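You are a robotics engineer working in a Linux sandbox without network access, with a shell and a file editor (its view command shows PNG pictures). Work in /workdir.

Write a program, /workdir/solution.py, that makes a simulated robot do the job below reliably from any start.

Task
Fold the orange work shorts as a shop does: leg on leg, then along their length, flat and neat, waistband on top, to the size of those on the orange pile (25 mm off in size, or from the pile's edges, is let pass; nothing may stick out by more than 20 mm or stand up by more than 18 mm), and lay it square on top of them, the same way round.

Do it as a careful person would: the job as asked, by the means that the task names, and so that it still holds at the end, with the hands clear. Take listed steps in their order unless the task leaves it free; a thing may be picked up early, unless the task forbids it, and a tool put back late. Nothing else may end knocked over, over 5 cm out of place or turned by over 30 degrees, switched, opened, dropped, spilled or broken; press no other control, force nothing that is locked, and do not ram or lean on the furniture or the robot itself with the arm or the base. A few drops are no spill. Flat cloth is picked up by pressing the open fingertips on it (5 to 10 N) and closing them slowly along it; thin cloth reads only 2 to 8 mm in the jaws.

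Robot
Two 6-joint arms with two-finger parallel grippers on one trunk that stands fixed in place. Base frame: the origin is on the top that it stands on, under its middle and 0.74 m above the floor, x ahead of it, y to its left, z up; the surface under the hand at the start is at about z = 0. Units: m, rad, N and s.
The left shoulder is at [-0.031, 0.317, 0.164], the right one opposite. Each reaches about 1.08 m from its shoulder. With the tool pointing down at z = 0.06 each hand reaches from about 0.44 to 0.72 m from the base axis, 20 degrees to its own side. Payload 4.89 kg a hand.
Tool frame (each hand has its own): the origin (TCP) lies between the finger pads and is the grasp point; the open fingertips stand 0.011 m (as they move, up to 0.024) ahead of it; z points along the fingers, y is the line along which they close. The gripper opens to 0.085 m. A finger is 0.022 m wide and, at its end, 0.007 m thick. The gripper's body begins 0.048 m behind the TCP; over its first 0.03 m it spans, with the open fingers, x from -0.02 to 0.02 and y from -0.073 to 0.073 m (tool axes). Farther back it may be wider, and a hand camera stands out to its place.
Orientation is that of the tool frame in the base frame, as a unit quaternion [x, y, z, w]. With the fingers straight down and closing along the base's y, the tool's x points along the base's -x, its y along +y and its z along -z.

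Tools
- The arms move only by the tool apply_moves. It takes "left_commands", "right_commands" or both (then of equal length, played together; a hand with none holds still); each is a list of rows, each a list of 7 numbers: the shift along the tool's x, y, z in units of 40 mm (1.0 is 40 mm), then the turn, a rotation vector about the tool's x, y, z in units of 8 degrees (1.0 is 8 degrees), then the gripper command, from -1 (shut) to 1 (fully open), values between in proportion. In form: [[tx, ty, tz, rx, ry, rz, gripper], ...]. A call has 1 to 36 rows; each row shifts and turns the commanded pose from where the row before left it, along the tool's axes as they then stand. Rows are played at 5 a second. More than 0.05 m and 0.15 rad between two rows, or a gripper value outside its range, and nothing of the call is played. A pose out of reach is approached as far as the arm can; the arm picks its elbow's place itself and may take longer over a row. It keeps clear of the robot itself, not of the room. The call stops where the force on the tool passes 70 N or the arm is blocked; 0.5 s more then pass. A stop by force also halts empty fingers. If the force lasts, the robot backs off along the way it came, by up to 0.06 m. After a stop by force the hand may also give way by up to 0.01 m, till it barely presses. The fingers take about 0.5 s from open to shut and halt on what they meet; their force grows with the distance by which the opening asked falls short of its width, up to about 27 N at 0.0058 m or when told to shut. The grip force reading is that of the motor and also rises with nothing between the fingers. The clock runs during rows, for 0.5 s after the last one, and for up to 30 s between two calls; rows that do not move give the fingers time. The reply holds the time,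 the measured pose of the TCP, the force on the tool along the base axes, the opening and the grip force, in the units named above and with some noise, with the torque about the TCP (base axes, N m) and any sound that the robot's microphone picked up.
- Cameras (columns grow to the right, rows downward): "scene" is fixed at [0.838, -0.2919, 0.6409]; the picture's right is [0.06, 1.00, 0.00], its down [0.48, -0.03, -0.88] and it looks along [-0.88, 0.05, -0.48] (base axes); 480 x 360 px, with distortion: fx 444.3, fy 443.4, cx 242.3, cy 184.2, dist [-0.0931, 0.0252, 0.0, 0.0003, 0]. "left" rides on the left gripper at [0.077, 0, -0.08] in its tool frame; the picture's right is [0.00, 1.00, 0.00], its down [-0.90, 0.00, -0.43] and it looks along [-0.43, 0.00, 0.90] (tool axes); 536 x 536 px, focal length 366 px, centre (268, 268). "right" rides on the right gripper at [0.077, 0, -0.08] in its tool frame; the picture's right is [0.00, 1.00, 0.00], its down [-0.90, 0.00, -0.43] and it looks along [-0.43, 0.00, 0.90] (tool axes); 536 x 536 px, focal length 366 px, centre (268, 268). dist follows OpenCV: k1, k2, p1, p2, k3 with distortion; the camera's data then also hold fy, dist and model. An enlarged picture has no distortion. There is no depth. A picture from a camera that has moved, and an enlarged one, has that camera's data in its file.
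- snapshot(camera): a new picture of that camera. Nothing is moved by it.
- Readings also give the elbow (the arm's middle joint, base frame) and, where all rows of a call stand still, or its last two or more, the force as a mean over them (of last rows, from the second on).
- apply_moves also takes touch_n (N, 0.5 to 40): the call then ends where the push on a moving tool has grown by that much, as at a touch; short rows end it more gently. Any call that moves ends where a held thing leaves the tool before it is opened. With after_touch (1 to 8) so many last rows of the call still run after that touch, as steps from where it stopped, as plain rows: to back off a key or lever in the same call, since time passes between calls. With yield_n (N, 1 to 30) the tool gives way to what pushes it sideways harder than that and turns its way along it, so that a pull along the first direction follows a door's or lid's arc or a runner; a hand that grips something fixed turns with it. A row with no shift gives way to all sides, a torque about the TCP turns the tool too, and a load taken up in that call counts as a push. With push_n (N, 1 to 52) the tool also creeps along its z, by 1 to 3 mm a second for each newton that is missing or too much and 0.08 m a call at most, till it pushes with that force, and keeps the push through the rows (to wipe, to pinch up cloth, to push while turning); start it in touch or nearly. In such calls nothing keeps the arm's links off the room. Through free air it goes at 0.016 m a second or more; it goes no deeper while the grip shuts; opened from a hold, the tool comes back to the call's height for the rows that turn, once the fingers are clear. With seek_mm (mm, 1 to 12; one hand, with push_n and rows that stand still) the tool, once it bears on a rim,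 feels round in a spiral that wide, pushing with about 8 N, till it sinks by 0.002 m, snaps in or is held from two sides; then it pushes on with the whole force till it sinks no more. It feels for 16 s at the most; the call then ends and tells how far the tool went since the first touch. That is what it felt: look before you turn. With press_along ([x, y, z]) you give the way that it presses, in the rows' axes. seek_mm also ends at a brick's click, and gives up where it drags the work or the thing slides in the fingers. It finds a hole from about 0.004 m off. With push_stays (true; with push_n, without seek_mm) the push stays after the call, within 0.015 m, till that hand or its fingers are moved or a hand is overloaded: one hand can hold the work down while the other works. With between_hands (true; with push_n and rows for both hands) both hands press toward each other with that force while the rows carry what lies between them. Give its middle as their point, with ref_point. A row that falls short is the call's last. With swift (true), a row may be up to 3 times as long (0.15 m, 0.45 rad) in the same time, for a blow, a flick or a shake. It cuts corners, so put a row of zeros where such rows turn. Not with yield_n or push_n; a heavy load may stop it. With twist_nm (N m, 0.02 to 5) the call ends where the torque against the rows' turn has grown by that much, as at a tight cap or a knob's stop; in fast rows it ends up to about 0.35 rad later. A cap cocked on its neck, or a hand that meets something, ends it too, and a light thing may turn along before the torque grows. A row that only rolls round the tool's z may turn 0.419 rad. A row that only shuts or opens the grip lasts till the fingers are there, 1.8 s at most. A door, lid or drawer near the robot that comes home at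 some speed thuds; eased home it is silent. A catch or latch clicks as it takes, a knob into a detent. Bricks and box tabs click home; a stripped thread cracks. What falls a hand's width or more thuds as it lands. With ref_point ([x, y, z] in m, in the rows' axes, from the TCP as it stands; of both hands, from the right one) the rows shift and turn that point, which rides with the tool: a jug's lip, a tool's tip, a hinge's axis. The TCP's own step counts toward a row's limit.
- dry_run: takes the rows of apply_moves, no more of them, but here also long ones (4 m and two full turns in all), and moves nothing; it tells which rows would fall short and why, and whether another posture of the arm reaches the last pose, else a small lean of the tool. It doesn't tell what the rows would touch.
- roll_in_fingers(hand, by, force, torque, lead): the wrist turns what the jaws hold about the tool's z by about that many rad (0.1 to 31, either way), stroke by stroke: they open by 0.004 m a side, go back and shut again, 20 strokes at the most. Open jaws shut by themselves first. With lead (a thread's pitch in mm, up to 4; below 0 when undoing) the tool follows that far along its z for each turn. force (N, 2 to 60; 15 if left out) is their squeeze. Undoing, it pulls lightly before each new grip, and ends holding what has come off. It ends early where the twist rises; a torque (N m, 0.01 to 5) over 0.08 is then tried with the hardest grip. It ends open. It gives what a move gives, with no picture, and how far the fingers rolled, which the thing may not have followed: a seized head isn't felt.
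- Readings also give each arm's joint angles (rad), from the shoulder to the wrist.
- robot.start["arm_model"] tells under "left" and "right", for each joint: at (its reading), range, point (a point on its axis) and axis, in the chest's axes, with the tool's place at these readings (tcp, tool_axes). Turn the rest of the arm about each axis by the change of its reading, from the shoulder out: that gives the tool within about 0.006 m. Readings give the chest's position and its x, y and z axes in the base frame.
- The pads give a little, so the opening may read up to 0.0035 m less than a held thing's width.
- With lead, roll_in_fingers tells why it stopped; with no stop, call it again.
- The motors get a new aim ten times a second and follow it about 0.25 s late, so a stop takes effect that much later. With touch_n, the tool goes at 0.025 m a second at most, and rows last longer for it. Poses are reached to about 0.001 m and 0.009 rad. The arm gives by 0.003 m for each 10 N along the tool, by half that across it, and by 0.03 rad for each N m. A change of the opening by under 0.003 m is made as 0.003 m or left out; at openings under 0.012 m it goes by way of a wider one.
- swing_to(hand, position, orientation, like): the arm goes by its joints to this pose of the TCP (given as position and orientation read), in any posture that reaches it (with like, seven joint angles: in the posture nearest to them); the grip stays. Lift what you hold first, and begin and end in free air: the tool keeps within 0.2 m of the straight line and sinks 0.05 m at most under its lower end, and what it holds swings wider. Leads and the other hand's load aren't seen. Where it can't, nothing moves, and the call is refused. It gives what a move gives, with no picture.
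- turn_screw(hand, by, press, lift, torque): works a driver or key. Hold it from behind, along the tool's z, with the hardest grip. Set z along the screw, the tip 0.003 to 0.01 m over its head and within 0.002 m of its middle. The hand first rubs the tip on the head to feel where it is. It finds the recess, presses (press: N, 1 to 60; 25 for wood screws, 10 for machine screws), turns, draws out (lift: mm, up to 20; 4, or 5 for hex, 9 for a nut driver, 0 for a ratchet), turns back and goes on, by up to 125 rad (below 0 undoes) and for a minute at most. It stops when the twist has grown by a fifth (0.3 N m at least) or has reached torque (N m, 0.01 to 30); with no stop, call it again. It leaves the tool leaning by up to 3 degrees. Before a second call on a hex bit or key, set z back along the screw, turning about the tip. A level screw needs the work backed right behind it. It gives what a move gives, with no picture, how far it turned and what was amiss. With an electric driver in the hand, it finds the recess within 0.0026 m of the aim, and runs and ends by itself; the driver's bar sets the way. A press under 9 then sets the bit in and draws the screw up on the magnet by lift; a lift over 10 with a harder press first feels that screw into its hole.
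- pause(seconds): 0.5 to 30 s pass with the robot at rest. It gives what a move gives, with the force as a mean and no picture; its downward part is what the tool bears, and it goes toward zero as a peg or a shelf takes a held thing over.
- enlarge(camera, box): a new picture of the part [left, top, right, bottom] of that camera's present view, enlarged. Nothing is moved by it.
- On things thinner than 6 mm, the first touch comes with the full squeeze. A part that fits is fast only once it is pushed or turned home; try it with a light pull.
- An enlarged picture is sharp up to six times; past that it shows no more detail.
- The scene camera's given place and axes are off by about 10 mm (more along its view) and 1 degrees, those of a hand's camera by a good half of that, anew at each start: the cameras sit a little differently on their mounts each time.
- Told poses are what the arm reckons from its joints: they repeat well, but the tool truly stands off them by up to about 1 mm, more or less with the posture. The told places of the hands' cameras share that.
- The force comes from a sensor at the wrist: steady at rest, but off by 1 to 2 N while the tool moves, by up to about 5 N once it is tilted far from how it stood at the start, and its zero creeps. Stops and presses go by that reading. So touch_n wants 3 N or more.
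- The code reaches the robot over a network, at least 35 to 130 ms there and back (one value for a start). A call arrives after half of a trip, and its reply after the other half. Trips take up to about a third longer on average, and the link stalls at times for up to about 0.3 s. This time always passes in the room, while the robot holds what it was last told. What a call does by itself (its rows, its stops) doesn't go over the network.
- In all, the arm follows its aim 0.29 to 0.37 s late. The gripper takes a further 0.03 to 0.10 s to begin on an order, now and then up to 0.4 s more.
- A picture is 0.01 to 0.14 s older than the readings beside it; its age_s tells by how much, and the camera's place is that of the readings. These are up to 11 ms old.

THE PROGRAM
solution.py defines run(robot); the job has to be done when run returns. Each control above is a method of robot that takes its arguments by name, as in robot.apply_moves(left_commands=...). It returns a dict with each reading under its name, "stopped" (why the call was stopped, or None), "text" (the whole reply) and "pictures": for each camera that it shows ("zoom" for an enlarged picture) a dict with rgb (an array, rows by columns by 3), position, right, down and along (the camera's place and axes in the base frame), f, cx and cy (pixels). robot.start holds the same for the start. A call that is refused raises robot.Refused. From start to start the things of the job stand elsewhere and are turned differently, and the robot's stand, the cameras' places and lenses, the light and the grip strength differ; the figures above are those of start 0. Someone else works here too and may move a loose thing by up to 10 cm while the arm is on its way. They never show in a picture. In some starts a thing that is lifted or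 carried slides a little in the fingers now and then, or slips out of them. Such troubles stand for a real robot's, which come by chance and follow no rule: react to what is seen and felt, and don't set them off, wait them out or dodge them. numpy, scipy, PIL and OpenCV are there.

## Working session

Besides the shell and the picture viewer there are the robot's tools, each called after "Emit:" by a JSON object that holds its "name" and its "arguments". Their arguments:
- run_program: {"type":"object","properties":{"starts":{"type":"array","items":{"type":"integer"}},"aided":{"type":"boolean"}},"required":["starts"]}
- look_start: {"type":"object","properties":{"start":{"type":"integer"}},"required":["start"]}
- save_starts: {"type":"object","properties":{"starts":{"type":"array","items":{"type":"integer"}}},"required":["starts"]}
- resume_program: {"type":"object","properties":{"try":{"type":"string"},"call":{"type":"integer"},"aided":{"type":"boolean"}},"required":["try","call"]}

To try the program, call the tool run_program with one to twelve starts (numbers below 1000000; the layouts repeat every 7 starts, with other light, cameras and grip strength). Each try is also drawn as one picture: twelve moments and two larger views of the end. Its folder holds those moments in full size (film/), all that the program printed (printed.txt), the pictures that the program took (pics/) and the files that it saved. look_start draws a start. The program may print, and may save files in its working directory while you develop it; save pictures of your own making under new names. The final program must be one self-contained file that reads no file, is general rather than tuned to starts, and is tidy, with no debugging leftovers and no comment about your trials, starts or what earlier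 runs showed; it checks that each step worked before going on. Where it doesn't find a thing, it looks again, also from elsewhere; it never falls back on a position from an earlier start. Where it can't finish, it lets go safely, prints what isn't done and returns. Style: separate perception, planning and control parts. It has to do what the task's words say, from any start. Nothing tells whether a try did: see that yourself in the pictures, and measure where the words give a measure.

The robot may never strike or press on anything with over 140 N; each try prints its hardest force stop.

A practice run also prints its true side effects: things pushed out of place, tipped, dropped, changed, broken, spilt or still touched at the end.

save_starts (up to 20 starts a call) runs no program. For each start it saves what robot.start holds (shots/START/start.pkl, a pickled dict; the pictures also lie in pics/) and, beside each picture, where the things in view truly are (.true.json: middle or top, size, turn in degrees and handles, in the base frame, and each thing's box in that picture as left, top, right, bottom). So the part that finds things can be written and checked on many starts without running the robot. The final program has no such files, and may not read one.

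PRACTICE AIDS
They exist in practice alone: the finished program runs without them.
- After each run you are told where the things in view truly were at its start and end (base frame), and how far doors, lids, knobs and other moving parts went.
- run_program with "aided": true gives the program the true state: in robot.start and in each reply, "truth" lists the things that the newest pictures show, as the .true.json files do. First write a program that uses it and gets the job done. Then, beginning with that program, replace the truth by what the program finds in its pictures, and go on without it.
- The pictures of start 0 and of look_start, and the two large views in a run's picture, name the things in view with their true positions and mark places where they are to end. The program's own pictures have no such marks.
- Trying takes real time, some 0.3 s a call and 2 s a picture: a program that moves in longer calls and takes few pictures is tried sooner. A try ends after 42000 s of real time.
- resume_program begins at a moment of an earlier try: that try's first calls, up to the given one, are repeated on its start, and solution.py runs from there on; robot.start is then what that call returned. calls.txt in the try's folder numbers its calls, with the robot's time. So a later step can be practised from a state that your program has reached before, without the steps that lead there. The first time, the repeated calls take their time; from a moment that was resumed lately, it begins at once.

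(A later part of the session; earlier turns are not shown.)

View /workdir/pics/a.png

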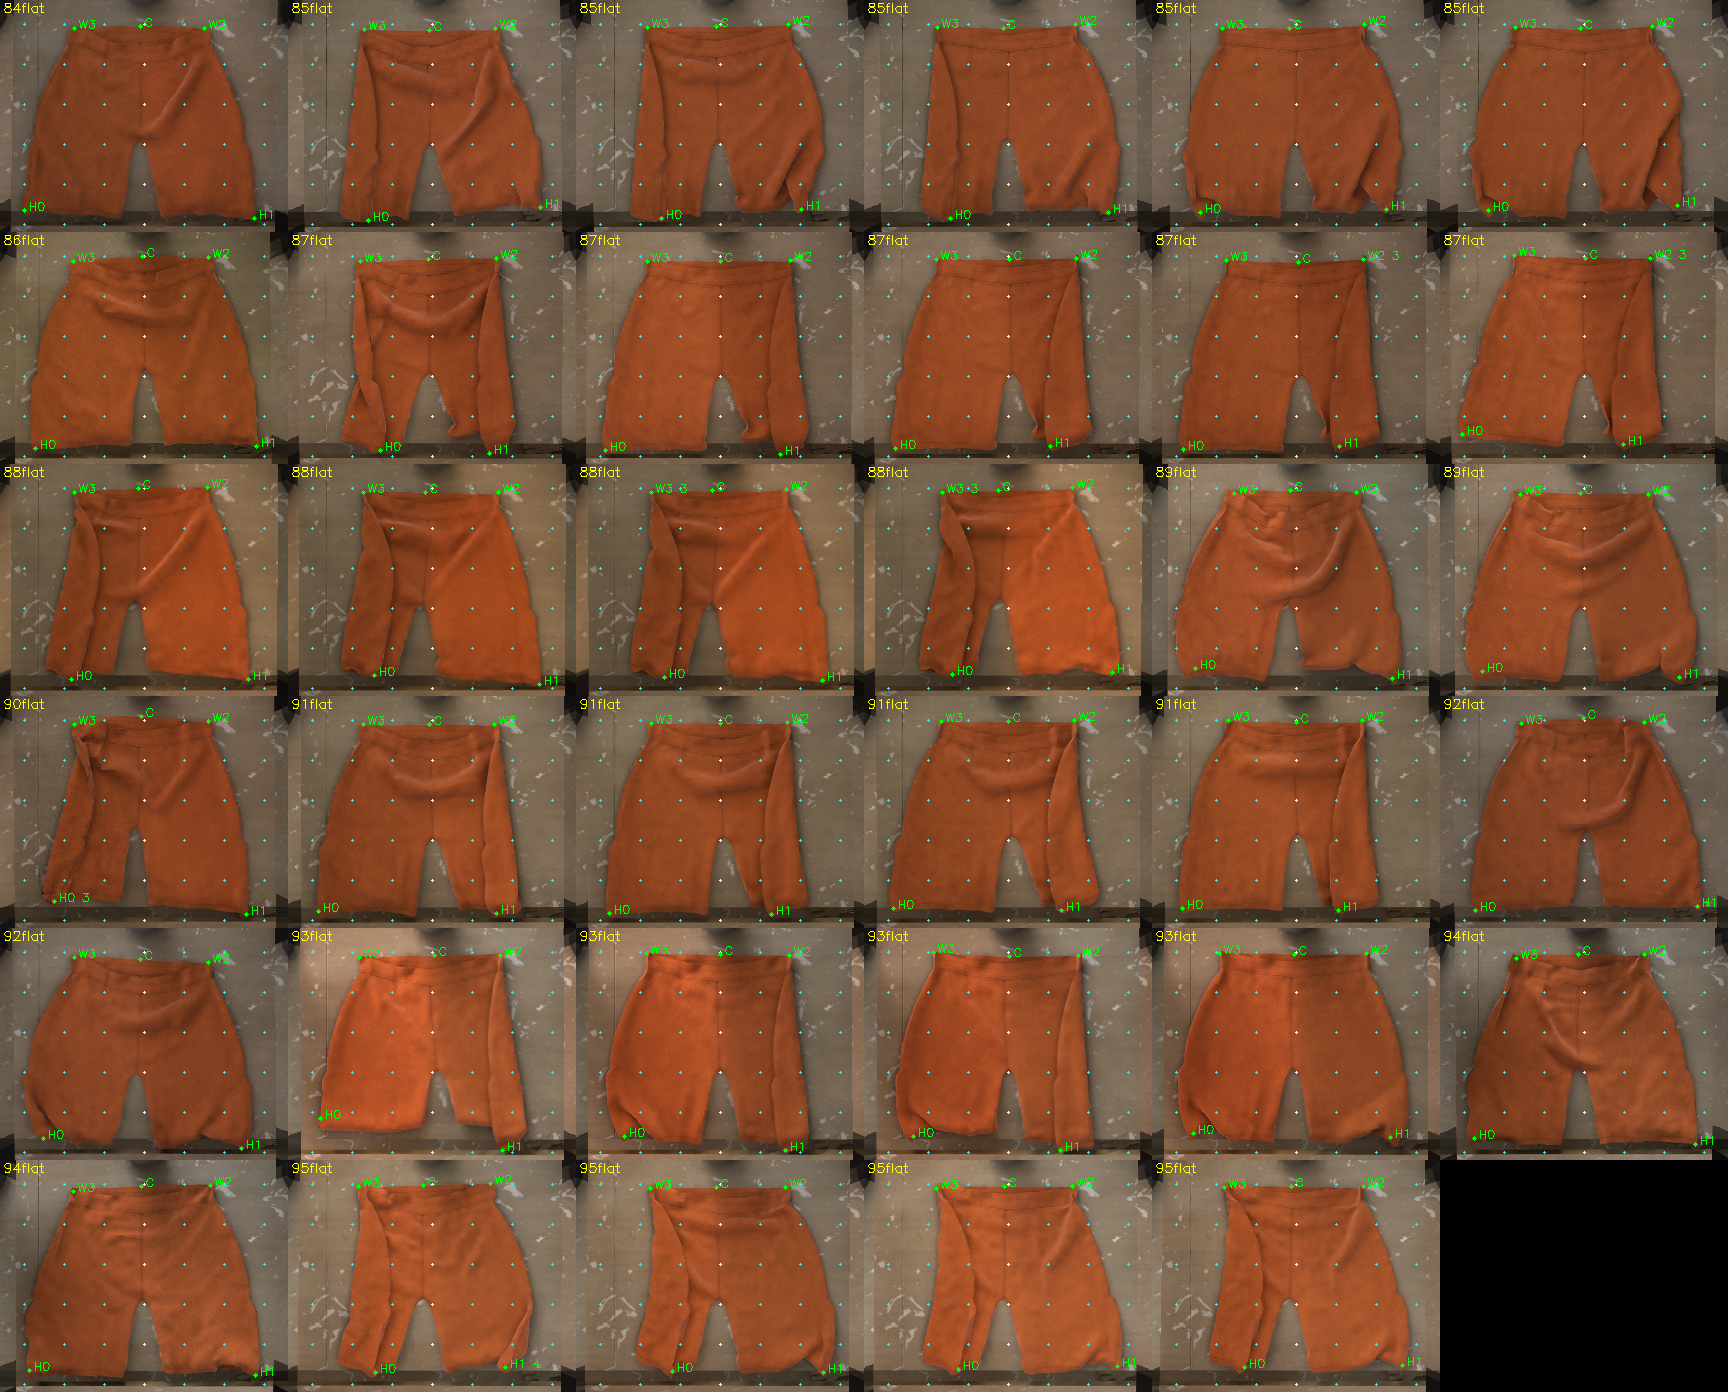

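```bash
cd /workdir; cat dev/m/a_head.py dev/m/b_see.py
```

```text
"""Folds a pair of shorts as a shop does and lays them on the pile.

The shorts are untangled by their hem corners, laid flat by the waistband, folded leg on leg and then across.
Only the right arm reaches the pile, so it is slid between the arms for the laying and then back to its place.

Lengths are in metres and angles in degrees, in the base frame.
"""
import copy
from collections import namedtuple

import cv2
import numpy as np
from scipy import ndimage
from scipy.optimize import least_squares
from scipy.spatial.transform import Rotation

HANDS = ('left', 'right')
SIDE = {'left': 1, 'right': -1}
OTHER = {'left': 'right', 'right': 'left'}
OPEN = 0.085


class Mishap(Exception):
    """A step did not work, but the job can be taken up again."""


class Stuck(Exception):
    """The job cannot go on."""


# ---------------------------------------------------------------------------------------------------------------------
# Geometry
# ---------------------------------------------------------------------------------------------------------------------

def unit(vector):
    vector = np.asarray(vector, float)
    return vector / max(np.linalg.norm(vector), 1e-9)


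def bearing(vector):
    return float(np.degrees(np.arctan2(vector[1], vector[0])))


def heading(degrees):
    return np.array([np.cos(np.radians(degrees)), np.sin(np.radians(degrees))])


def left_of(vector):
    return np.array([-vector[1], vector[0]])


def wrap(degrees, period=360):
    return (degrees + period / 2) % period - period / 2


def resample(path, marks, moments):
    return np.stack([np.interp(moments, marks, column) for column in np.transpose(path)], 1)


def outline(*parts):
    """Points a centimetre apart on the line through these corners."""
    corners = np.concatenate(parts)
    run = np.r_[0, np.cumsum(np.linalg.norm(np.diff(corners, axis=0), axis=1))]
    return resample(corners, run, np.arange(0, run[-1], 0.01))


def tip_length(gap):
    """How far the fingertips stand ahead of the TCP at this opening."""
    return 0.024 - 0.0571 * (1 - np.sqrt(1 - (gap / 2 / 0.0571 - 0.109) ** 2))


class Frame:
    """Where a pair of shorts lies: u runs across from the centre seam, v from the waist edge toward the hems."""

    def __init__(self, origin, angle):
        self.origin, self.angle = np.array(origin, float), float(angle)
        self.v = heading(angle)
        self.u = left_of(self.v)

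    def at(self, uv):
        return self.origin + np.asarray(uv, float) @ np.array([self.u, self.v])

    def own(self, xy):
        return (np.asarray(xy, float) - self.origin) @ np.array([self.u, self.v]).T


# The garment in its own (u, v): the side seam when it lies flat, and the outline when it is folded.
SEAM = np.array([(0.181, 0), (0.183, 0.036), (0.211, 0.086), (0.242, 0.15), (0.263, 0.22), (0.271, 0.28),
                 (0.286, 0.32), (0.29, 0.48)])
CROTCH = 0.286
WAIST_SHAPE = outline(SEAM[3::-1] * (-1, 1), SEAM[:4])
BODY_SHAPE = outline(SEAM[6::-1] * (-1, 1), SEAM[:7])
FOLDED_SHAPE = outline([(0, 0.266), (0, 0), (0.19, 0), (0.19, 0.04), (0.205, 0.066), (0.284, 0.066), (0.3, 0.076),
                        (0.3, 0.226), (0.266, 0.266), (0, 0.266)])
FOLDED_SIZE = np.array([0.307, 0.268])
PILE_HEIGHT = 0.032


def half_width(v):
    return np.interp(v, SEAM[:, 1], SEAM[:, 0])


def middle(folded):
    return folded.at(FOLDED_SIZE / 2)


def folded_about(xy, angle):
    """The frame of folded shorts that have their middle at `xy`."""
    return Frame(xy - middle(Frame((0, 0), angle)), angle)


# ---------------------------------------------------------------------------------------------------------------------
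# Perception
# ---------------------------------------------------------------------------------------------------------------------

CAMERA_PLACE = np.array([0.077, 0, -0.08])
CAMERA_AXES = np.array([[0, 1, 0], [-0.903, 0, -0.43], [-0.43, 0, 0.903]]).T


def orange(rgb):
    """Pixels of orange cloth: clearly redder than the bench, whatever the light's cast."""
    red, green, blue = np.log(cv2.GaussianBlur(rgb, (0, 0), 0.7).astype(np.float32) + 3).transpose(2, 0, 1)
    redness = red - green - 0.3 * (green - blue)
    plain = (redness < 0.3) & (red > np.log(50))
    return (redness > (np.median(redness[plain]) if plain.any() else 0.08) + 0.21) & (red > np.log(30))


class View:
    """One picture of a hand camera, with its place in the base frame."""

    def __init__(self, picture, hand, gap):
        self.rgb, self.hand, self.gap = picture['rgb'], hand, gap
        self.focal, self.centre = float(picture['f']), np.array([picture['cx'], picture['cy']], float)
        self.origin = np.array(picture['position'], float)
        self.axes = np.array([picture['right'], picture['down'], picture['along']], float).T

    def corrected(self, error):
        """The same picture with the camera shifted and turned on its mount."""
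        view = copy.copy(self)
        view.origin = self.origin + self.axes @ error[:3]
        view.axes = self.axes @ Rotation.from_rotvec(error[3:]).as_matrix()
        return view

    def pixels(self, points):
        local = (np.asarray(points, float) - self.origin) @ self.axes
        return self.centre + self.focal * local[..., :2] / np.maximum(local[..., 2:], 1e-3)

    def on_bench(self, pixels):
        flat = (np.asarray(pixels, float) - self.centre) / self.focal
        rays = np.concatenate([flat, np.ones_like(flat[..., :1])], -1) @ self.axes.T
        return self.origin - rays * self.origin[2] / rays[..., 2:]

    def clear(self):
        """Pixels that the hand's own fingers leave free."""
        mask = np.ones(self.rgb.shape[:2], np.uint8)
        inner, tip = self.gap / 2 - 0.004, tip_length(self.gap) + 0.004
        sections = ((tip, inner, inner + 0.017), (tip - 0.035, inner, inner + 0.026), (-0.045, inner, 0.08))
        for sign in (-1, 1):
            for ends in zip(sections, sections[1:]):
                box = np.array([(x, sign * y, z) for z, *ys in ends for y in ys for x in (-0.016, 0.016)])
                local = (box - CAMERA_PLACE) @ CAMERA_AXES
                corners = self.centre + self.focal * local[:, :2] / local[:, 2:]
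                cv2.fillConvexPoly(mask, cv2.convexHull(corners.astype(np.int32)), 0)
        return mask


class Grid:
    """A level map of a part of the bench; rows run along x and columns along y."""

    def __init__(self, x0, x1, y0, y1, step):
        self.corner, self.step = np.array([x0, y0]), step
        self.x, self.y = np.meshgrid(np.arange(x0, x1, step), np.arange(y0, y1, step), indexing='ij')

    def sample(self, view, image, z=0.0):
        uv = (view.pixels(np.stack([self.x, self.y, np.full_like(self.x, z)], -1)) - 0.5).astype(np.float32)
        return cv2.remap(image, uv[..., 0], uv[..., 1], cv2.INTER_LINEAR)

    def xy(self, cells):
        return self.corner + self.step * np.asarray(cells, float)[..., ::-1]

    def cells(self, xy):
        return ((np.asarray(xy, float)[..., :2] - self.corner) / self.step)[..., ::-1]


BETWEEN_ARMS = Grid(-0.1, 0.6, -0.5, 0.56, 0.002)
RIGHT_WING = Grid(-0.2, 0.57, -1.04, 0.1, 0.002)


def grain_matches(views):
    """Spots of the bench's grain that two views share: pairs of (the view's index, their pixels in it)."""
    grid = Grid(0.12, 0.55, -0.9, 0.55, 0.0015)
    half, reach = 14, 18
    maps, valid = [], []
    for view in views:
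        flat = grid.sample(view, cv2.cvtColor(view.rgb, cv2.COLOR_RGB2GRAY).astype(np.float32))
        maps.append(cv2.GaussianBlur(flat, (0, 0), 1.0) - cv2.GaussianBlur(flat, (0, 0), 8))
        bare = view.clear() & ~cv2.dilate(orange(view.rgb).astype(np.uint8), np.ones((15, 15), np.uint8))
        inside = cv2.erode(grid.sample(view, bare * 255) // 255, np.ones((2 * half + 5,) * 2, np.uint8))
        border = half + reach + 1
        valid.append(np.pad(inside[border:-border, border:-border], border))

    def window(image, spot, radius):
        return image[spot[1] - radius:spot[1] + radius + 1, spot[0] - radius:spot[0] + radius + 1]

    def summit(before, top, after):
        return 0.5 * (before - after) / (before - 2 * top + after)

    matches = []
    for i, j in zip(*np.tril_indices(len(views), -1)):
        spots = cv2.goodFeaturesToTrack(maps[i], 40, 0.05, 20, mask=valid[i] & valid[j], blockSize=9)
        here, there = [], []
        for spot in [] if spots is None else spots.reshape(-1, 2).astype(int):
            score = cv2.matchTemplate(window(maps[j], spot, half + reach), window(maps[i], spot, half),
                                      cv2.TM_CCOEFF_NORMED)
            _, best, _, (u, v) = cv2.minMaxLoc(score)
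            if best > 0.8 and min(u, v) > 0 and max(u, v) < 2 * reach:
                here.append(spot)
                there.append(spot - reach + (u + summit(*score[v, u - 1:u + 2]), v + summit(*score[v - 1:v + 2, u])))
        if here:
            matches.append([(k, views[k].pixels(np.c_[grid.xy(cells), np.zeros(len(cells))]))
                            for k, cells in ((i, here), (j, there))])
    return matches


def mount_errors(views):
    """How each hand camera sits off its told place, such that all views agree about the bench's grain."""
    matches = grain_matches(views)
    likely = np.tile([0.004] * 3 + [0.008] * 3, 2)

    def errors(x):
        return dict(zip(HANDS, (x * likely).reshape(2, 6)))

    def misfit(x):
        true = [view.corrected(errors(x)[view.hand]) for view in views]
        gaps = [(true[i].on_bench(a) - true[j].on_bench(b))[:, :2].ravel() / 0.001 for (i, a), (j, b) in matches]
        return np.concatenate(gaps + [x])

    return errors(least_squares(misfit, np.zeros(12), loss='soft_l1').x)


class Patch:
    """One piece of orange cloth, seen from above."""

    def __init__(self, mask, grid):
        self.grid = grid
        self.points = np.stack([grid.x[mask], grid.y[mask]], 1)
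        self.area = len(self.points) * grid.step ** 2
        self.contour = max(cv2.findContours(mask.astype(np.uint8), cv2.RETR_EXTERNAL, cv2.CHAIN_APPROX_NONE)[0],
                           key=len)
        self.rim = grid.xy(self.contour[:, 0])
        self.field = grid.step * (ndimage.distance_transform_edt(~mask) - ndimage.distance_transform_edt(mask))

    def outside(self, xy):
        """How far these points lie outside the cloth (below 0 inside it)."""
        places = np.moveaxis(self.grid.cells(xy)[..., ::-1], -1, 0)
        return ndimage.map_coordinates(self.field, places, order=1, mode='nearest')

    def span(self, frame, u=None, v=None):
        """From where to where the cloth reaches on the line with this u, or with this v."""
        own = frame.own(self.points)
        line = own[np.abs(own[:, 0] - u) < 0.004, 1] if v is None else own[np.abs(own[:, 1] - v) < 0.004, 0]
        return np.array([line.min(), line.max()]) if len(line) else np.zeros(2)

    def bounds(self, frame):
        """The least and the greatest (u, v) of the cloth."""
        own = frame.own(self.rim)
        return own.min(0), own.max(0)

    def fit(self, shape, angles):
        """The frame that lays `shape` best on the rim, and the share of the shape that it then meets."""
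        guesses = []
        for angle in angles:
            frame = Frame((0, 0), angle)
            least, most = self.bounds(frame)
            ends = sorted((least[0] - shape[:, 0].min(), most[0] - shape[:, 0].max()))
            origins = np.array([frame.at((u, least[1] + v)) for u in np.arange(ends[0] - 0.03, ends[1] + 0.03, 0.01)
                                for v in (0.003, 0.015)])
            costs = np.minimum(np.abs(self.outside(origins[:, None] + frame.at(shape))), 0.02).mean(1)
            guesses.append((costs.min(), *origins[costs.argmin()], angle))

        def misfit(x):
            return self.outside(Frame(x[:2] - 1, x[2] * 300 - 360).at(shape))

        fits = [least_squares(misfit, (x + 1, y + 1, (angle + 360) / 300), loss='cauchy', f_scale=0.004,
                              diff_step=5e-4, max_nfev=25) for _, x, y, angle in sorted(guesses)[:4]]
        best = min(fits, key=lambda fit: fit.cost)
        return Frame(best.x[:2] - 1, best.x[2] * 300 - 360), float(np.mean(np.abs(best.fun) < 0.008))

    def crotch(self, frame):
        """The v of the notch between the legs, or None."""
        hull = np.sort(cv2.convexHull(self.contour, returnPoints=False), axis=0)
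        notches = cv2.convexityDefects(self.contour, hull)
        for _, _, deepest, depth in [] if notches is None else notches[:, 0]:
            u, v = frame.own(self.rim[deepest])
            if depth / 256 * self.grid.step > 0.1 and abs(u) < 0.07 and 0.2 < v < 0.36:
                return v
        return None


def patches(views, z, grid=BETWEEN_ARMS):
    """The pieces of cloth at height `z`, largest first: what looks orange in every view that shows it."""
    seen, bare = np.zeros((2, *grid.x.shape), bool)
    for view in views:
        layers = grid.sample(view, np.dstack([view.clear(), orange(view.rgb)]).astype(np.uint8) * 255, z)
        shown = layers[..., 0] == 255
        seen |= shown
        bare |= shown & (layers[..., 1] < 128)
    cloth = cv2.morphologyEx((seen & ~bare).astype(np.uint8), cv2.MORPH_OPEN, np.ones((3, 3), np.uint8))
    _, labels, stats, _ = cv2.connectedComponentsWithStats(cloth)
    areas = stats[1:, cv2.CC_STAT_AREA] * grid.step ** 2
    return [Patch(labels == 1 + i, grid) for i in np.argsort(-areas) if areas[i] > 0.004]


def far_tip(patch, direction):
    """The outermost point along `direction`, and the way from it into the cloth."""
    reach = patch.points @ direction
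    tip = patch.points[reach > reach.max() - 0.003].mean(0)
    near = patch.points[np.linalg.norm(patch.points - tip, axis=1) < 0.06]
    return tip, unit(near.mean(0) - tip)


def free_waist(patch):
    """The frame of the shorts if the waistband lies open and across the bench, else None."""
    frame, match = patch.fit(WAIST_SHAPE, [*range(-45, 46, 5), *range(135, 226, 5)])
    crotch = patch.crotch(frame)
    if crotch is None:
        return frame if match > 0.7 else None
    return frame if match > 0.5 and crotch > CROTCH - 0.03 else None


def lying_flat(patch):
    """The frame of shorts that lie with the waistband toward the robot, and by how much they miss their outline."""
    frame, _ = patch.fit(BODY_SHAPE, range(-30, 31, 5))
    crotch = patch.crotch(frame)
    if crotch is None or np.linalg.norm(frame.origin - (0.1, 0)) > 0.05 or abs(frame.angle) > 10:
        return frame, np.inf
    lacks = [half_width(v) - patch.span(frame, v=v) * (-1, 1) for v in (0.025, 0.15, 0.22, 0.28, 0.34)]
    return frame, max(np.max(lacks), CROTCH - crotch)


def along_centre_fold(patch, rough):
    """The frame of shorts that lie leg on leg: u = 0 on the centre fold and v = 0 on the waist edge."""
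    vs = np.linspace(0.03, 0.23, 8)
    slope, offset = np.polyfit(vs, [patch.span(rough, v=v)[0] for v in vs], 1)
    frame = Frame(rough.at((offset, 0)), bearing(rough.v + slope * rough.u))
    waist = np.mean([patch.span(frame, u=u)[0] for u in (0.03, 0.07, 0.11, 0.14)])
    return Frame(frame.at((0, waist)), frame.angle)


def legs_aligned(patch, frame):
    """Whether the outline is that of one half of the shorts."""
    excess = [patch.span(frame, v=v)[1] - half_width(v) for v in (0.15, 0.22, 0.28, 0.34)]
    least, most = patch.bounds(frame)
    return min(excess) > -0.025 and max(excess) < 0.035 and least[0] > -0.025 and abs(most[1] - SEAM[-1, 1]) < 0.04


def folded_to_size(patch, frame):
    """Whether the outline is that of the shorts on the pile."""
    least, most = patch.bounds(frame)
    return np.all(np.abs(most - least - FOLDED_SIZE) < 0.024) and least.min() > -0.018


def overhang(patch, pile):
    """How far the cloth reaches over the pile's edges."""
    least, most = patch.bounds(pile)
    return max(*-least, *(most - FOLDED_SIZE))


def best_pile(views):
    """The frame of the piece that looks most like the pile, and how well it matches."""
    pieces = [patch for patch in patches(views, PILE_HEIGHT - 0.006, RIGHT_WING) if patch.area > 0.04]
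    fits = [patch.fit(FOLDED_SHAPE, range(140, 221, 5)) for patch in pieces]
    return max(fits, key=lambda fit: fit[1], default=(None, 0.0))
```

```bash
cd /workdir; cat dev/m/c_plan.py dev/m/d_move.py
```

```text
# ---------------------------------------------------------------------------------------------------------------------
# Planning
# ---------------------------------------------------------------------------------------------------------------------

ARM_BASE = {hand: np.array([0.06, 0.42 * SIDE[hand]]) for hand in HANDS}
FOLDING_PLACE = Frame((0.235, 0.3), -90)
LANE_X = 0.345
EDGE_BITE = 0.026
CROSS_FOLD = 0.264
EARLY_TWIST = 0.5

Grip = namedtuple('Grip', 'xy yaw gap z lean', defaults=(0.0, (0, 0)))


def pose(xy=None, z=None, yaw=None, lean=None, gap=None):
    """A waypoint of the fingertips, [x, y, z, yaw, lean x, lean y, gap]; what is left out stays as it was.

    The fingers point down and the camera looks toward `yaw`; `lean` swings the fingers toward +x and +y.
    """
    parts = zip((xy, z, yaw, lean, gap), (2, 1, 1, 2, 1))
    return np.concatenate([np.full(n, np.nan) if part is None else np.ravel(part)[:n] for part, n in parts])


def abreast(x, y, z, half, **rest):
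    """A waypoint for each hand, `half` to either side of (x, y)."""
    return {hand: pose((x, y + SIDE[hand] * half), z, **rest) for hand in HANDS}


def chain(*steps):
    return {hand: [step[hand] for step in steps] for hand in steps[0]}


def inward_yaw(hand):
    return -90 * SIDE[hand]


def roomy(hand, xy, lean=(0, 0)):
    """The lean, changed as far as needed to keep the wrist off the bench's far wall and off the arm's own base."""
    lean = np.array(lean, float)
    if xy[0] > 0.5:
        lean[0] = max(lean[0], min(22, (xy[0] - 0.5) * 450))
    wrist = np.array(xy) - 0.27 * np.sin(np.radians(lean)) - ARM_BASE[hand]
    return lean - unit(wrist) * np.degrees(max(0, 0.285 - np.linalg.norm(wrist)) / 0.27)


def edge_grip(edge, inward, yaw, bite, z=-0.001, lean=(0, 0)):
    """One finger beside the cloth's edge and the other `bite` inside it, so that all plies are taken."""
    gap = bite + 0.016
    return Grip(edge + (bite - gap / 2) * inward, yaw + wrap(bearing(inward) + 90 - yaw, 180), gap, z, lean)


def tip_grip(hand, tip, inward):
    yaw = inward_yaw(hand) + wrap(bearing(inward) - inward_yaw(hand))
    return Grip(tip + 0.022 * inward, yaw, 0.055)


def heap_grip(patch, aim):
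    """The hand and the grip that take tangled shorts as near to `aim` as the fingers find cloth under them."""
    depth = -patch.outside(patch.points)
    inner = patch.points[depth >= min(0.033, depth.max())]
    spot = inner[np.argmin(np.linalg.norm(inner - aim, axis=1))]
    hand = 'right' if spot[1] < 0.1 else 'left'
    return hand, Grip(spot, inward_yaw(hand), OPEN, 0.003 if patch.area < 0.07 else 0.0)


def closing(grip):
    """Down onto the cloth and slowly shut; a slight to and fro frees the plies from the bench."""
    down = [pose(z=grip.z + height) for height in (0.03, 0.01, 0, 0)]
    shut = [pose(grip.xy + 0.0015 * sway * heading(grip.yaw), gap=grip.gap * share)
            for share, sway in ((0.75, 1), (0.5, -1), (0.25, 1), (0, -1))]
    return down + shut + [pose(grip.xy)]


def opening(held, z, away, gap):
    """From the waypoint `held`: open at height `z`, draw the fingers out by `away` and back off along them."""
    xy, back = held[:2], -np.tan(np.radians(held[4:6]))
    return [pose(z=z + 0.004), pose(z=z, gap=gap / 2), pose(gap=gap), pose(), pose(xy + away / 2, z + 0.002),
            *(pose(xy + away + back * (rise - 0.01), z + rise) for rise in (0.01, 0.035, 0.06))]


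def trail_paths(holder, xy, long):
    """One hand hangs the shorts up and trails them to its side, so that their far end comes to lie between the arms.

    The other hand makes room and then comes back to look at that end.
    """
    side, watcher = SIDE[holder], OTHER[holder]
    if long:
        course = [(0.32, 0, 0.73, 35), (0.33, 0.14, 0.665, 25), (0.4, 0.72, 0.236, 0)]
    else:
        course = [(0.33, 0.03, 0.68, 25), (0.35, 0.075, 0.56, 15), (0.41, 0.56, 0.2, 0)]
    lift = pose(0.4 * np.array(xy) + (0.2, 0.06 * side), 0.28 + 0.3 * max(0, xy[1] * side - 0.2), lean=(0, 0))
    aside = pose((0.36, -0.35 * side), 0.41, inward_yaw(watcher), (0, 0), OPEN)
    trail = [pose((x, y * side), z, inward_yaw(holder), (0, -lean * side)) for x, y, z, lean in course]
    return {holder: [lift, *trail], watcher: [aside, pose(), pose(), pose((0.36, 0), 0.35)]}


def hanging_length(hand_place, tip):
    """The length of cloth from a hand that trails it to its far end on the bench."""
    return np.linalg.norm(hand_place[:2] - tip) + 0.5 * hand_place[2]


def hem_lift(holder):
    """From a trail whose far end the other hand has taken, to both hands level above the far side of the bench."""
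    side = SIDE[holder]
    return {holder: [pose((0.4, 0.55 * side), 0.43), pose((0.49, 0.27 * side), 0.52, inward_yaw(holder))],
            OTHER[holder]: [pose((0.4, 0.02 * side), 0.28), pose((0.49, -0.27 * side), 0.52, 90 * side, (0, 0))]}


def hem_lay(half):
    """Lays shorts that hang by their hems with the waistband at the far side."""
    return chain(abreast(0.53, 0, 0.476, half), abreast(0.52, 0, 0.406, half), abreast(0.21, 0, 0.236, half),
                 abreast(0.17, 0, 0.176, 0.2))


def waist_grips(patch, frame):
    """An edge grip on each end of the waistband."""
    ends = np.clip(patch.span(frame, v=0.025), -0.185, 0.185)
    grips = {}
    for hand in HANDS:
        side = SIDE[hand] * np.sign(frame.u[1])
        grips[hand] = edge_grip(frame.at((ends[int(side > 0)], 0.027)), -side * frame.u, 0, 0.022)
    return grips


def waist_lift(grips, twist):
    """Hangs the shorts by the waistband while the hands turn by `twist`, which rolls the band over with the legs."""
    half = np.linalg.norm(grips['left'].xy - grips['right'].xy) / 2 - 0.015
    return {hand: [pose(grip.xy - (0, 0.015 * SIDE[hand]), 0.1),
                   pose((0.45, SIDE[hand] * half), 0.53, -SIDE[hand] * twist, (0, 0))] for hand, grip in grips.items()}


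def waist_lay(half, twist):
    """Draws the hanging shorts toward the robot while lowering them, so that the legs come to lie flat."""
    high = chain(abreast(0.545, -0.005, 0.5, half), abreast(0.55, -0.005, 0.44, half),
                 abreast(0.33, -0.005, 0.245, half))
    return {hand: high[hand] + [pose((0.135, SIDE[hand] * half - 0.005), 0.016, -SIDE[hand] * twist,
                                     (0, 10 * SIDE[hand]))] for hand in HANDS}


def leg_fold(patch, frame):
    """Grips on the right side seam, and the arcs that carry it onto the left one."""
    grips, arcs = {}, {}
    for hand, v, yaw, lean, last_lean in (('right', 0.1, 180, -5, 28), ('left', 0.38, 0, 5, -30)):
        least, most = patch.span(frame, v=v)
        grips[hand] = edge_grip(frame.at((least, v)), frame.u, yaw, EDGE_BITE, lean=(lean, 0))
        start, goal = frame.at((least + EDGE_BITE, v)), frame.at((most - EDGE_BITE - 0.003, v))
        height = 0.425 * np.linalg.norm(goal - start)
        arcs[hand] = [pose(start + (goal - start) * (1 - np.cos(t)) / 2, 0.014 + height * np.sin(t),
                           lean=(lean, last_lean * t / np.pi)) for t in np.linspace(0, np.pi, 9)[1:]]
    return grips, arcs


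def cross_fold_grips(patch, frame):
    """Grips at both ends of the line on which the legs are to fold under."""
    hip = patch.span(frame, v=CROSS_FOLD)[1]
    return {hand: Grip(frame.at((u, CROSS_FOLD)), bearing(frame.u), 0.06, 0.001)
            for hand, u in (('right', 0.028), ('left', hip - 0.025))}


def packet_grips(patch, frame):
    """Edge grips at both ends of the cross fold."""
    hip = patch.span(frame, v=patch.bounds(frame)[1][1] - 0.04)[1]
    return {hand: edge_grip(frame.at((u, patch.span(frame, u=u)[1])), -frame.v, 0, 0.04, z=0.001)
            for hand, u in (('left', 0.028), ('right', hip - 0.033))}


def hang_and_lay(grips, inner, size, target, level):
    """Two moves for shorts held on the cross fold, `inner` at the centre fold: up and round, then down onto `target`.

    The hands lead as they sink, so the legs come to lie below and the waistband on top.
    """
    outer = OTHER[inner]
    line = grips[outer].xy - grips[inner].xy
    half = np.linalg.norm(line) / 2 + 0.001
    first = bearing(line)
    last = first + wrap(bearing(target.u) - first)

    def bar(xy, z, angle, tilt=0):
        ends = {inner: -heading(angle), outer: heading(angle)}
        return {hand: pose(xy + half * end, z, angle, roomy(hand, xy + half * end, tilt * target.v - 3 * end))
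                for hand, end in ends.items()}

    u, v = (FOLDED_SIZE - size) / 2 + (0.028 + half, size[1] - 0.027)
    start, hang = (grips[inner].xy + grips[outer].xy) / 2, target.at((u, v - size[1] + 0.03))
    half_way = np.minimum((start + hang) / 2, (0.4, np.inf))
    up = chain({hand: pose(z=0.15) for hand in HANDS}, bar(start, 0.32, first),
               bar(half_way, 0.34, (first + last) / 2), bar(hang, level + size[1] + 0.03, last))
    down = chain(bar(target.at((u, v - size[1])), level + size[1] - 0.02, last),
                 bar(target.at((u, v - size[1] / 2)), level + size[1] / 2 + 0.015, last),
                 bar(target.at((u, v)), level + 0.02, last, -13))
    return up, down


def parking_place(packet):
    """Where the pile is to stand for the laying: beside the folded shorts and in reach of both hands."""
    return folded_about(np.array([LANE_X + 0.015, min(-0.14, packet.points[:, 1].min() - 0.2)]), 180)


def next_leg(pile, goal):
    """Where the next push is to leave the pile, or None at the goal. It passes the right arm's base in a lane."""
    (x, y), (goal_x, goal_y) = middle(pile), middle(goal)
    if abs(y - goal_y) < 0.03:
        return None if abs(x - goal_x) < 0.025 or min(x, goal_x) > LANE_X - 0.02 else goal
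    if x < LANE_X - 0.03:
        return folded_about(np.array([LANE_X + 0.01, y + (LANE_X - x) * slant(pile)]), 180)
    lane_x = max(goal_x, LANE_X - 0.01)
    return folded_about(np.array([lane_x, goal_y + (lane_x - goal_x) * slant(goal)]), 180)


def slant(pile):
    """The drift along y for each metre along x while the pile is pushed from its own angle to square, or back."""
    return np.tan(np.radians(wrap(pile.angle - 180) / 2))


def push_paths(pile, goal):
    """The open fingers of the right hand go down beside the pile, push it to `goal` and rise: three paths."""
    shift = pile.own(middle(goal)) - FOLDED_SIZE / 2
    axis = np.argmax(np.abs(shift))
    way = np.eye(2)[axis] * np.sign(shift[axis])
    contact = FOLDED_SIZE / 2 - way * (FOLDED_SIZE / 2 + 0.016)

    def at(share, back, z):
        frame = folded_about(middle(pile) + share * (middle(goal) - middle(pile)),
                             pile.angle + share * wrap(goal.angle - pile.angle))
        xy = frame.at(contact - back * way)
        lean = (8 if axis == 0 else 4) * (frame.at(way) - frame.origin)
        return pose(xy, z, wrap(frame.angle - 180) - 90 * (axis == 0), roomy('right', xy, lean), OPEN)

    return ([at(0, 0.02, z) for z in (0.2, 0.07, 0.03, 0.007)], [at(share, 0, 0.007) for share in np.linspace(0, 1, 6)],
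            [pose(), pose(), at(1, 0.012, 0.01), at(1, 0.02, 0.04), at(1, 0.02, 0.1), pose(z=0.2)])


def clearing_grip(pieces, pile):
    """A grip of the left hand on shorts that lie untidily on or beside the pile."""
    points = np.concatenate([piece.points[piece.outside(piece.points) < -0.02] for piece in pieces])
    off_pile = np.max(np.abs(pile.own(points) - FOLDED_SIZE / 2) - FOLDED_SIZE / 2, axis=1) > 0.05
    points = points[off_pile & (points[:, 1] > -0.2) & (points[:, 0] > 0.15) & (points[:, 0] < 0.5)]
    if len(points):
        return Grip(points[np.argmin(np.linalg.norm(points - (0.36, 0.1), axis=1))], 0, OPEN, 0.002)
    return Grip(middle(pile), 0, OPEN, PILE_HEIGHT + 0.003)


CLEARING_PATH = [pose(z=0.3), pose((0.32, 0), 0.73, -90, (0, -35)), pose((0.33, 0.14), 0.665, lean=(0, -25)),
                 pose((0.37, 0.32), 0.5, lean=(0, 0)), pose(z=0.1)]


# ---------------------------------------------------------------------------------------------------------------------
# Control
# ---------------------------------------------------------------------------------------------------------------------

def tool_axes(yaw, lean):
    upright = Rotation.from_euler('z', yaw, degrees=True).as_matrix() @ np.diag([-1.0, 1.0, -1.0])
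    return Rotation.from_rotvec([lean[1], -lean[0], 0], degrees=True).as_matrix() @ upright


def tip_offset(axes, gap):
    """From the TCP to the middle between the fingertips, at the height of their lowest edge."""
    return tip_length(gap) * axes[:, 2] - [0, 0, 0.011 * abs(axes[2, 0]) + gap / 2 * abs(axes[2, 1])]


class Arms:
    """Turns waypoints into rows of apply_moves and keeps the latest readings."""

    def __init__(self, robot):
        self.robot, self.reading = robot, robot.start
        self.aim = {}
        for hand in HANDS:
            self.take_aim(hand, self.gap(hand))

    def position(self, hand):
        return np.array(self.reading[hand + '_position'], float)

    def axes(self, hand):
        return Rotation.from_quat(self.reading[hand + '_orientation']).as_matrix()

    def gap(self, hand):
        return float(self.reading[hand + '_finger_gap'])

    def take_aim(self, hand, gap):
        """Makes the measured pose the last waypoint; the joints tell how far round the wrist is."""
        axes, joints = self.axes(hand), self.reading[hand + '_joint angles']
        lean = unit(axes[:2, 2]) * np.degrees(np.arccos(np.clip(-axes[2, 2], -1, 1)))
        yaw = bearing(-(tool_axes(0, lean) @ np.diag([-1.0, 1.0, -1.0])).T @ axes[:, 0])
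        by_joints = SIDE[hand] * np.degrees(joints[-1] - joints[0])
        tip = self.position(hand) + tip_offset(axes, gap)
        self.aim[hand] = pose(tip, tip[2], by_joints + wrap(yaw - by_joints), lean, gap)

    def fill(self, hand, waypoints):
        filled = [self.aim[hand]]
        for waypoint in np.atleast_2d(waypoints):
            filled.append(np.where(np.isnan(waypoint), filled[-1], waypoint))
        return np.array(filled)

    def move(self, paths, speed, then=None, **options):
        """The hands pass their waypoints together, easing in and out of `speed`; the rows `then` follow."""
        paths = {hand: self.fill(hand, path) for hand, path in paths.items()}
        stride = speed / 5
        steps = np.diff(list(paths.values()), axis=1)
        rows_needed = np.maximum(np.linalg.norm(steps[..., :3], axis=2) / stride,
                                 np.linalg.norm(steps[..., 3:6], axis=2) / min(200 * stride, 22))
        marks = np.r_[0, np.cumsum(np.maximum(rows_needed.max(0), 1e-3))]
        pace = np.r_[0.5, np.ones(max(0, int(np.ceil(marks[-1])) - 1)), 0.5]
        moments = np.cumsum(pace) * marks[-1] / pace.sum()
        then = then or {}
        still = [pose()] * max(map(len, then.values()), default=0)
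        return self.play({hand: [*resample(path, marks, moments), *then.get(hand, still)]
                          for hand, path in paths.items()}, **options)

    def play(self, paths, **options):
        """One row for each waypoint, more where a step is too long. Returns why the hands stopped short, or None."""
        paths = {hand: self.fill(hand, path) for hand, path in paths.items()}
        steps = np.diff(list(paths.values()), axis=1)
        sizes = np.maximum(np.linalg.norm(steps[..., :3], axis=2) / 0.13, np.linalg.norm(steps[..., 3:6], axis=2) / 23)
        marks = np.r_[0, np.cumsum(np.floor(sizes.max(0)) + 1)]
        paths = {hand: resample(path, marks, np.arange(1, marks[-1] + 1)) for hand, path in paths.items()}
        for first in range(0, int(marks[-1]), 36):
            trouble = self.send({hand: path[first:first + 36] for hand, path in paths.items()}, options)
            if trouble:
                return trouble
        return None

    def send(self, paths, options):
        rows = {hand + '_commands': self.rows(hand, path) for hand, path in paths.items()}
        every = np.concatenate(list(rows.values()))
        if np.linalg.norm(every[:, :3], axis=1).max() > 1.24 or np.linalg.norm(every[:, 3:6], axis=1).max() > 1.07:
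            options = dict(options, swift=True)
        try:
            self.reading = self.robot.apply_moves(**rows, **options)
        except self.robot.Refused as refusal:
            return f'a move was refused ({refusal})'
        trouble = self.reading['stopped']
        for hand, path in paths.items():
            self.aim[hand] = goal = path[-1]
            tip = self.position(hand) + tip_offset(self.axes(hand), goal[6])
            if self.reading['stopped'] or np.linalg.norm(tip - goal[:3]) > 0.012:
                self.take_aim(hand, goal[6])
                trouble = trouble or f'the {hand} hand fell short'
        return trouble

    def rows(self, hand, waypoints):
        place, axes = self.position(hand), self.axes(hand)
        rows = []
        for waypoint in waypoints:
            goal = tool_axes(waypoint[3], waypoint[4:6])
            tcp = waypoint[:3] - tip_offset(goal, waypoint[6])
            turn = Rotation.from_matrix(axes.T @ goal).as_rotvec(degrees=True)
            grip = np.clip(2 * waypoint[6] / OPEN - 1, -1, 1)
            rows.append([*(axes.T @ (tcp - place) / 0.04).tolist(), *(turn / 8).tolist(), float(grip)])
            place, axes = tcp, goal
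        return rows


class Hands(Arms):
    """Handles cloth, and raises a Mishap where a move is cut short or a hand loses its hold."""

    def holds(self, hand):
        return self.aim[hand][6] == 0 and self.gap(hand) > 0.0008

    def check_holds(self):
        for hand in HANDS:
            if self.aim[hand][6] == 0 and not self.holds(hand):
                raise Mishap(f'the cloth left the {hand} hand')

    def go(self, paths, speed, then=None):
        trouble = self.move(paths, speed, then)
        if trouble:
            raise Mishap(trouble)

    def carry(self, paths, speed, then=None):
        self.go(paths, speed, then)
        self.check_holds()

    def pinch(self, grips, via=None):
        """Takes the cloth; a hand that comes up empty tries again, wider open and pressing harder."""
        via = via or {}
        for _ in range(3):
            self.go({hand: [*via.get(hand, []), pose(grip.xy, grip.z + 0.062, grip.yaw, roomy(hand, grip.xy, grip.lean),
                                                     grip.gap)] for hand, grip in grips.items()},
                    0.5, then={hand: closing(grip) for hand, grip in grips.items()})
            grips = {hand: grip._replace(gap=min(grip.gap + 0.012, OPEN), z=grip.z - 0.002)
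                     for hand, grip in grips.items() if not self.holds(hand)}
            if not grips:
                return
            via = {}
        raise Mishap('the fingers found no cloth')

    def stretch(self, most, force):
        """Draws the hands apart until the cloth is taut, and returns half the distance between them."""
        def line():
            return self.aim['left'][:3] - self.aim['right'][:3]

        step = unit(line()) * max(most - np.linalg.norm(line()), 0.002) / 2
        goals = {hand: self.aim[hand][:3] + SIDE[hand] * step for hand in HANDS}
        self.move({hand: pose(goal, goal[2]) for hand, goal in goals.items()}, 0.12, touch_n=force)
        self.check_holds()
        return np.linalg.norm(line()) / 2

    def shake(self):
        self.play({hand: [pose(self.aim[hand][:2] - (back, 0)) for back in [0.04, 0.04, 0, 0] * 2 + [0]]
                   for hand in HANDS})
        self.check_holds()

    def let_go(self, z, away, gap):
        self.play({hand: opening(self.aim[hand], z, np.array(away[hand]), gap) for hand in HANDS})

    def put_down(self):
        """Lowers what is still held onto the bench, lets go and lifts the hands clear."""
        raised = [hand for hand in HANDS if self.holds(hand) and self.aim[hand][2] > 0.13]
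        if raised:
            places = {hand: np.clip(self.aim[hand][:2], (0.25, -0.35), (0.45, 0.35)) for hand in raised}
            self.move({hand: pose(xy, 0.13, lean=roomy(hand, xy)) for hand, xy in places.items()}, 0.3)
        self.play({hand: [pose(gap=max(0.05, self.aim[hand][6])), pose()] for hand in HANDS})
        self.move({hand: pose(z=max(self.aim[hand][2], 0.38)) for hand in HANDS}, 0.4)


class Eyes:
    """Brings the hand cameras to their vantage points and takes pictures."""

    def __init__(self, robot, arms):
        self.robot, self.arms = robot, arms
        self.errors = {hand: np.zeros(6) for hand in HANDS}

    def look(self, *hands):
        pictures = {hand: self.robot.snapshot(camera=hand)['pictures'][hand] for hand in hands}
        return [View(picture, hand, self.arms.gap(hand)).corrected(self.errors[hand])
                for hand, picture in pictures.items()]

    def look_from(self, paths):
        self.arms.move(paths, 0.6, then={hand: [pose()] for hand in paths})
        return self.look(*paths)

    def overview(self, x=0.35, y=0.0, z=0.45, via=None):
        """Two views of the place (x, y), from its left and from its right."""
        return self.look_from({hand: [*(via or {}).get(hand, []),
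                                      pose((x, y + 0.15 * SIDE[hand]), z, inward_yaw(hand), (0, 0), OPEN)]
                               for hand in HANDS})

    def survey(self):
        """Views of the whole bench, which also tell how the cameras sit on their mounts."""
        self.errors = {hand: np.zeros(6) for hand in HANDS}
        self.arms.move({hand: pose(z=0.41, lean=(0, 0), gap=OPEN) for hand in HANDS}, 0.45)
        views = self.look_from({'left': pose((0.35, 0.2), 0.29, 40), 'right': pose((0.25, -0.62), 0.47, -90)})
        views += self.look_from({'left': pose((0.33, 0.22), 0.24, -20), 'right': pose((0.36, -0.3), 0.26, 0)})
        views += self.look_from({hand: pose((0.33, 0.22 * SIDE[hand]), 0.49, inward_yaw(hand)) for hand in HANDS})
        self.errors = mount_errors(views)
        return [view.corrected(self.errors[view.hand]) for view in views]
```

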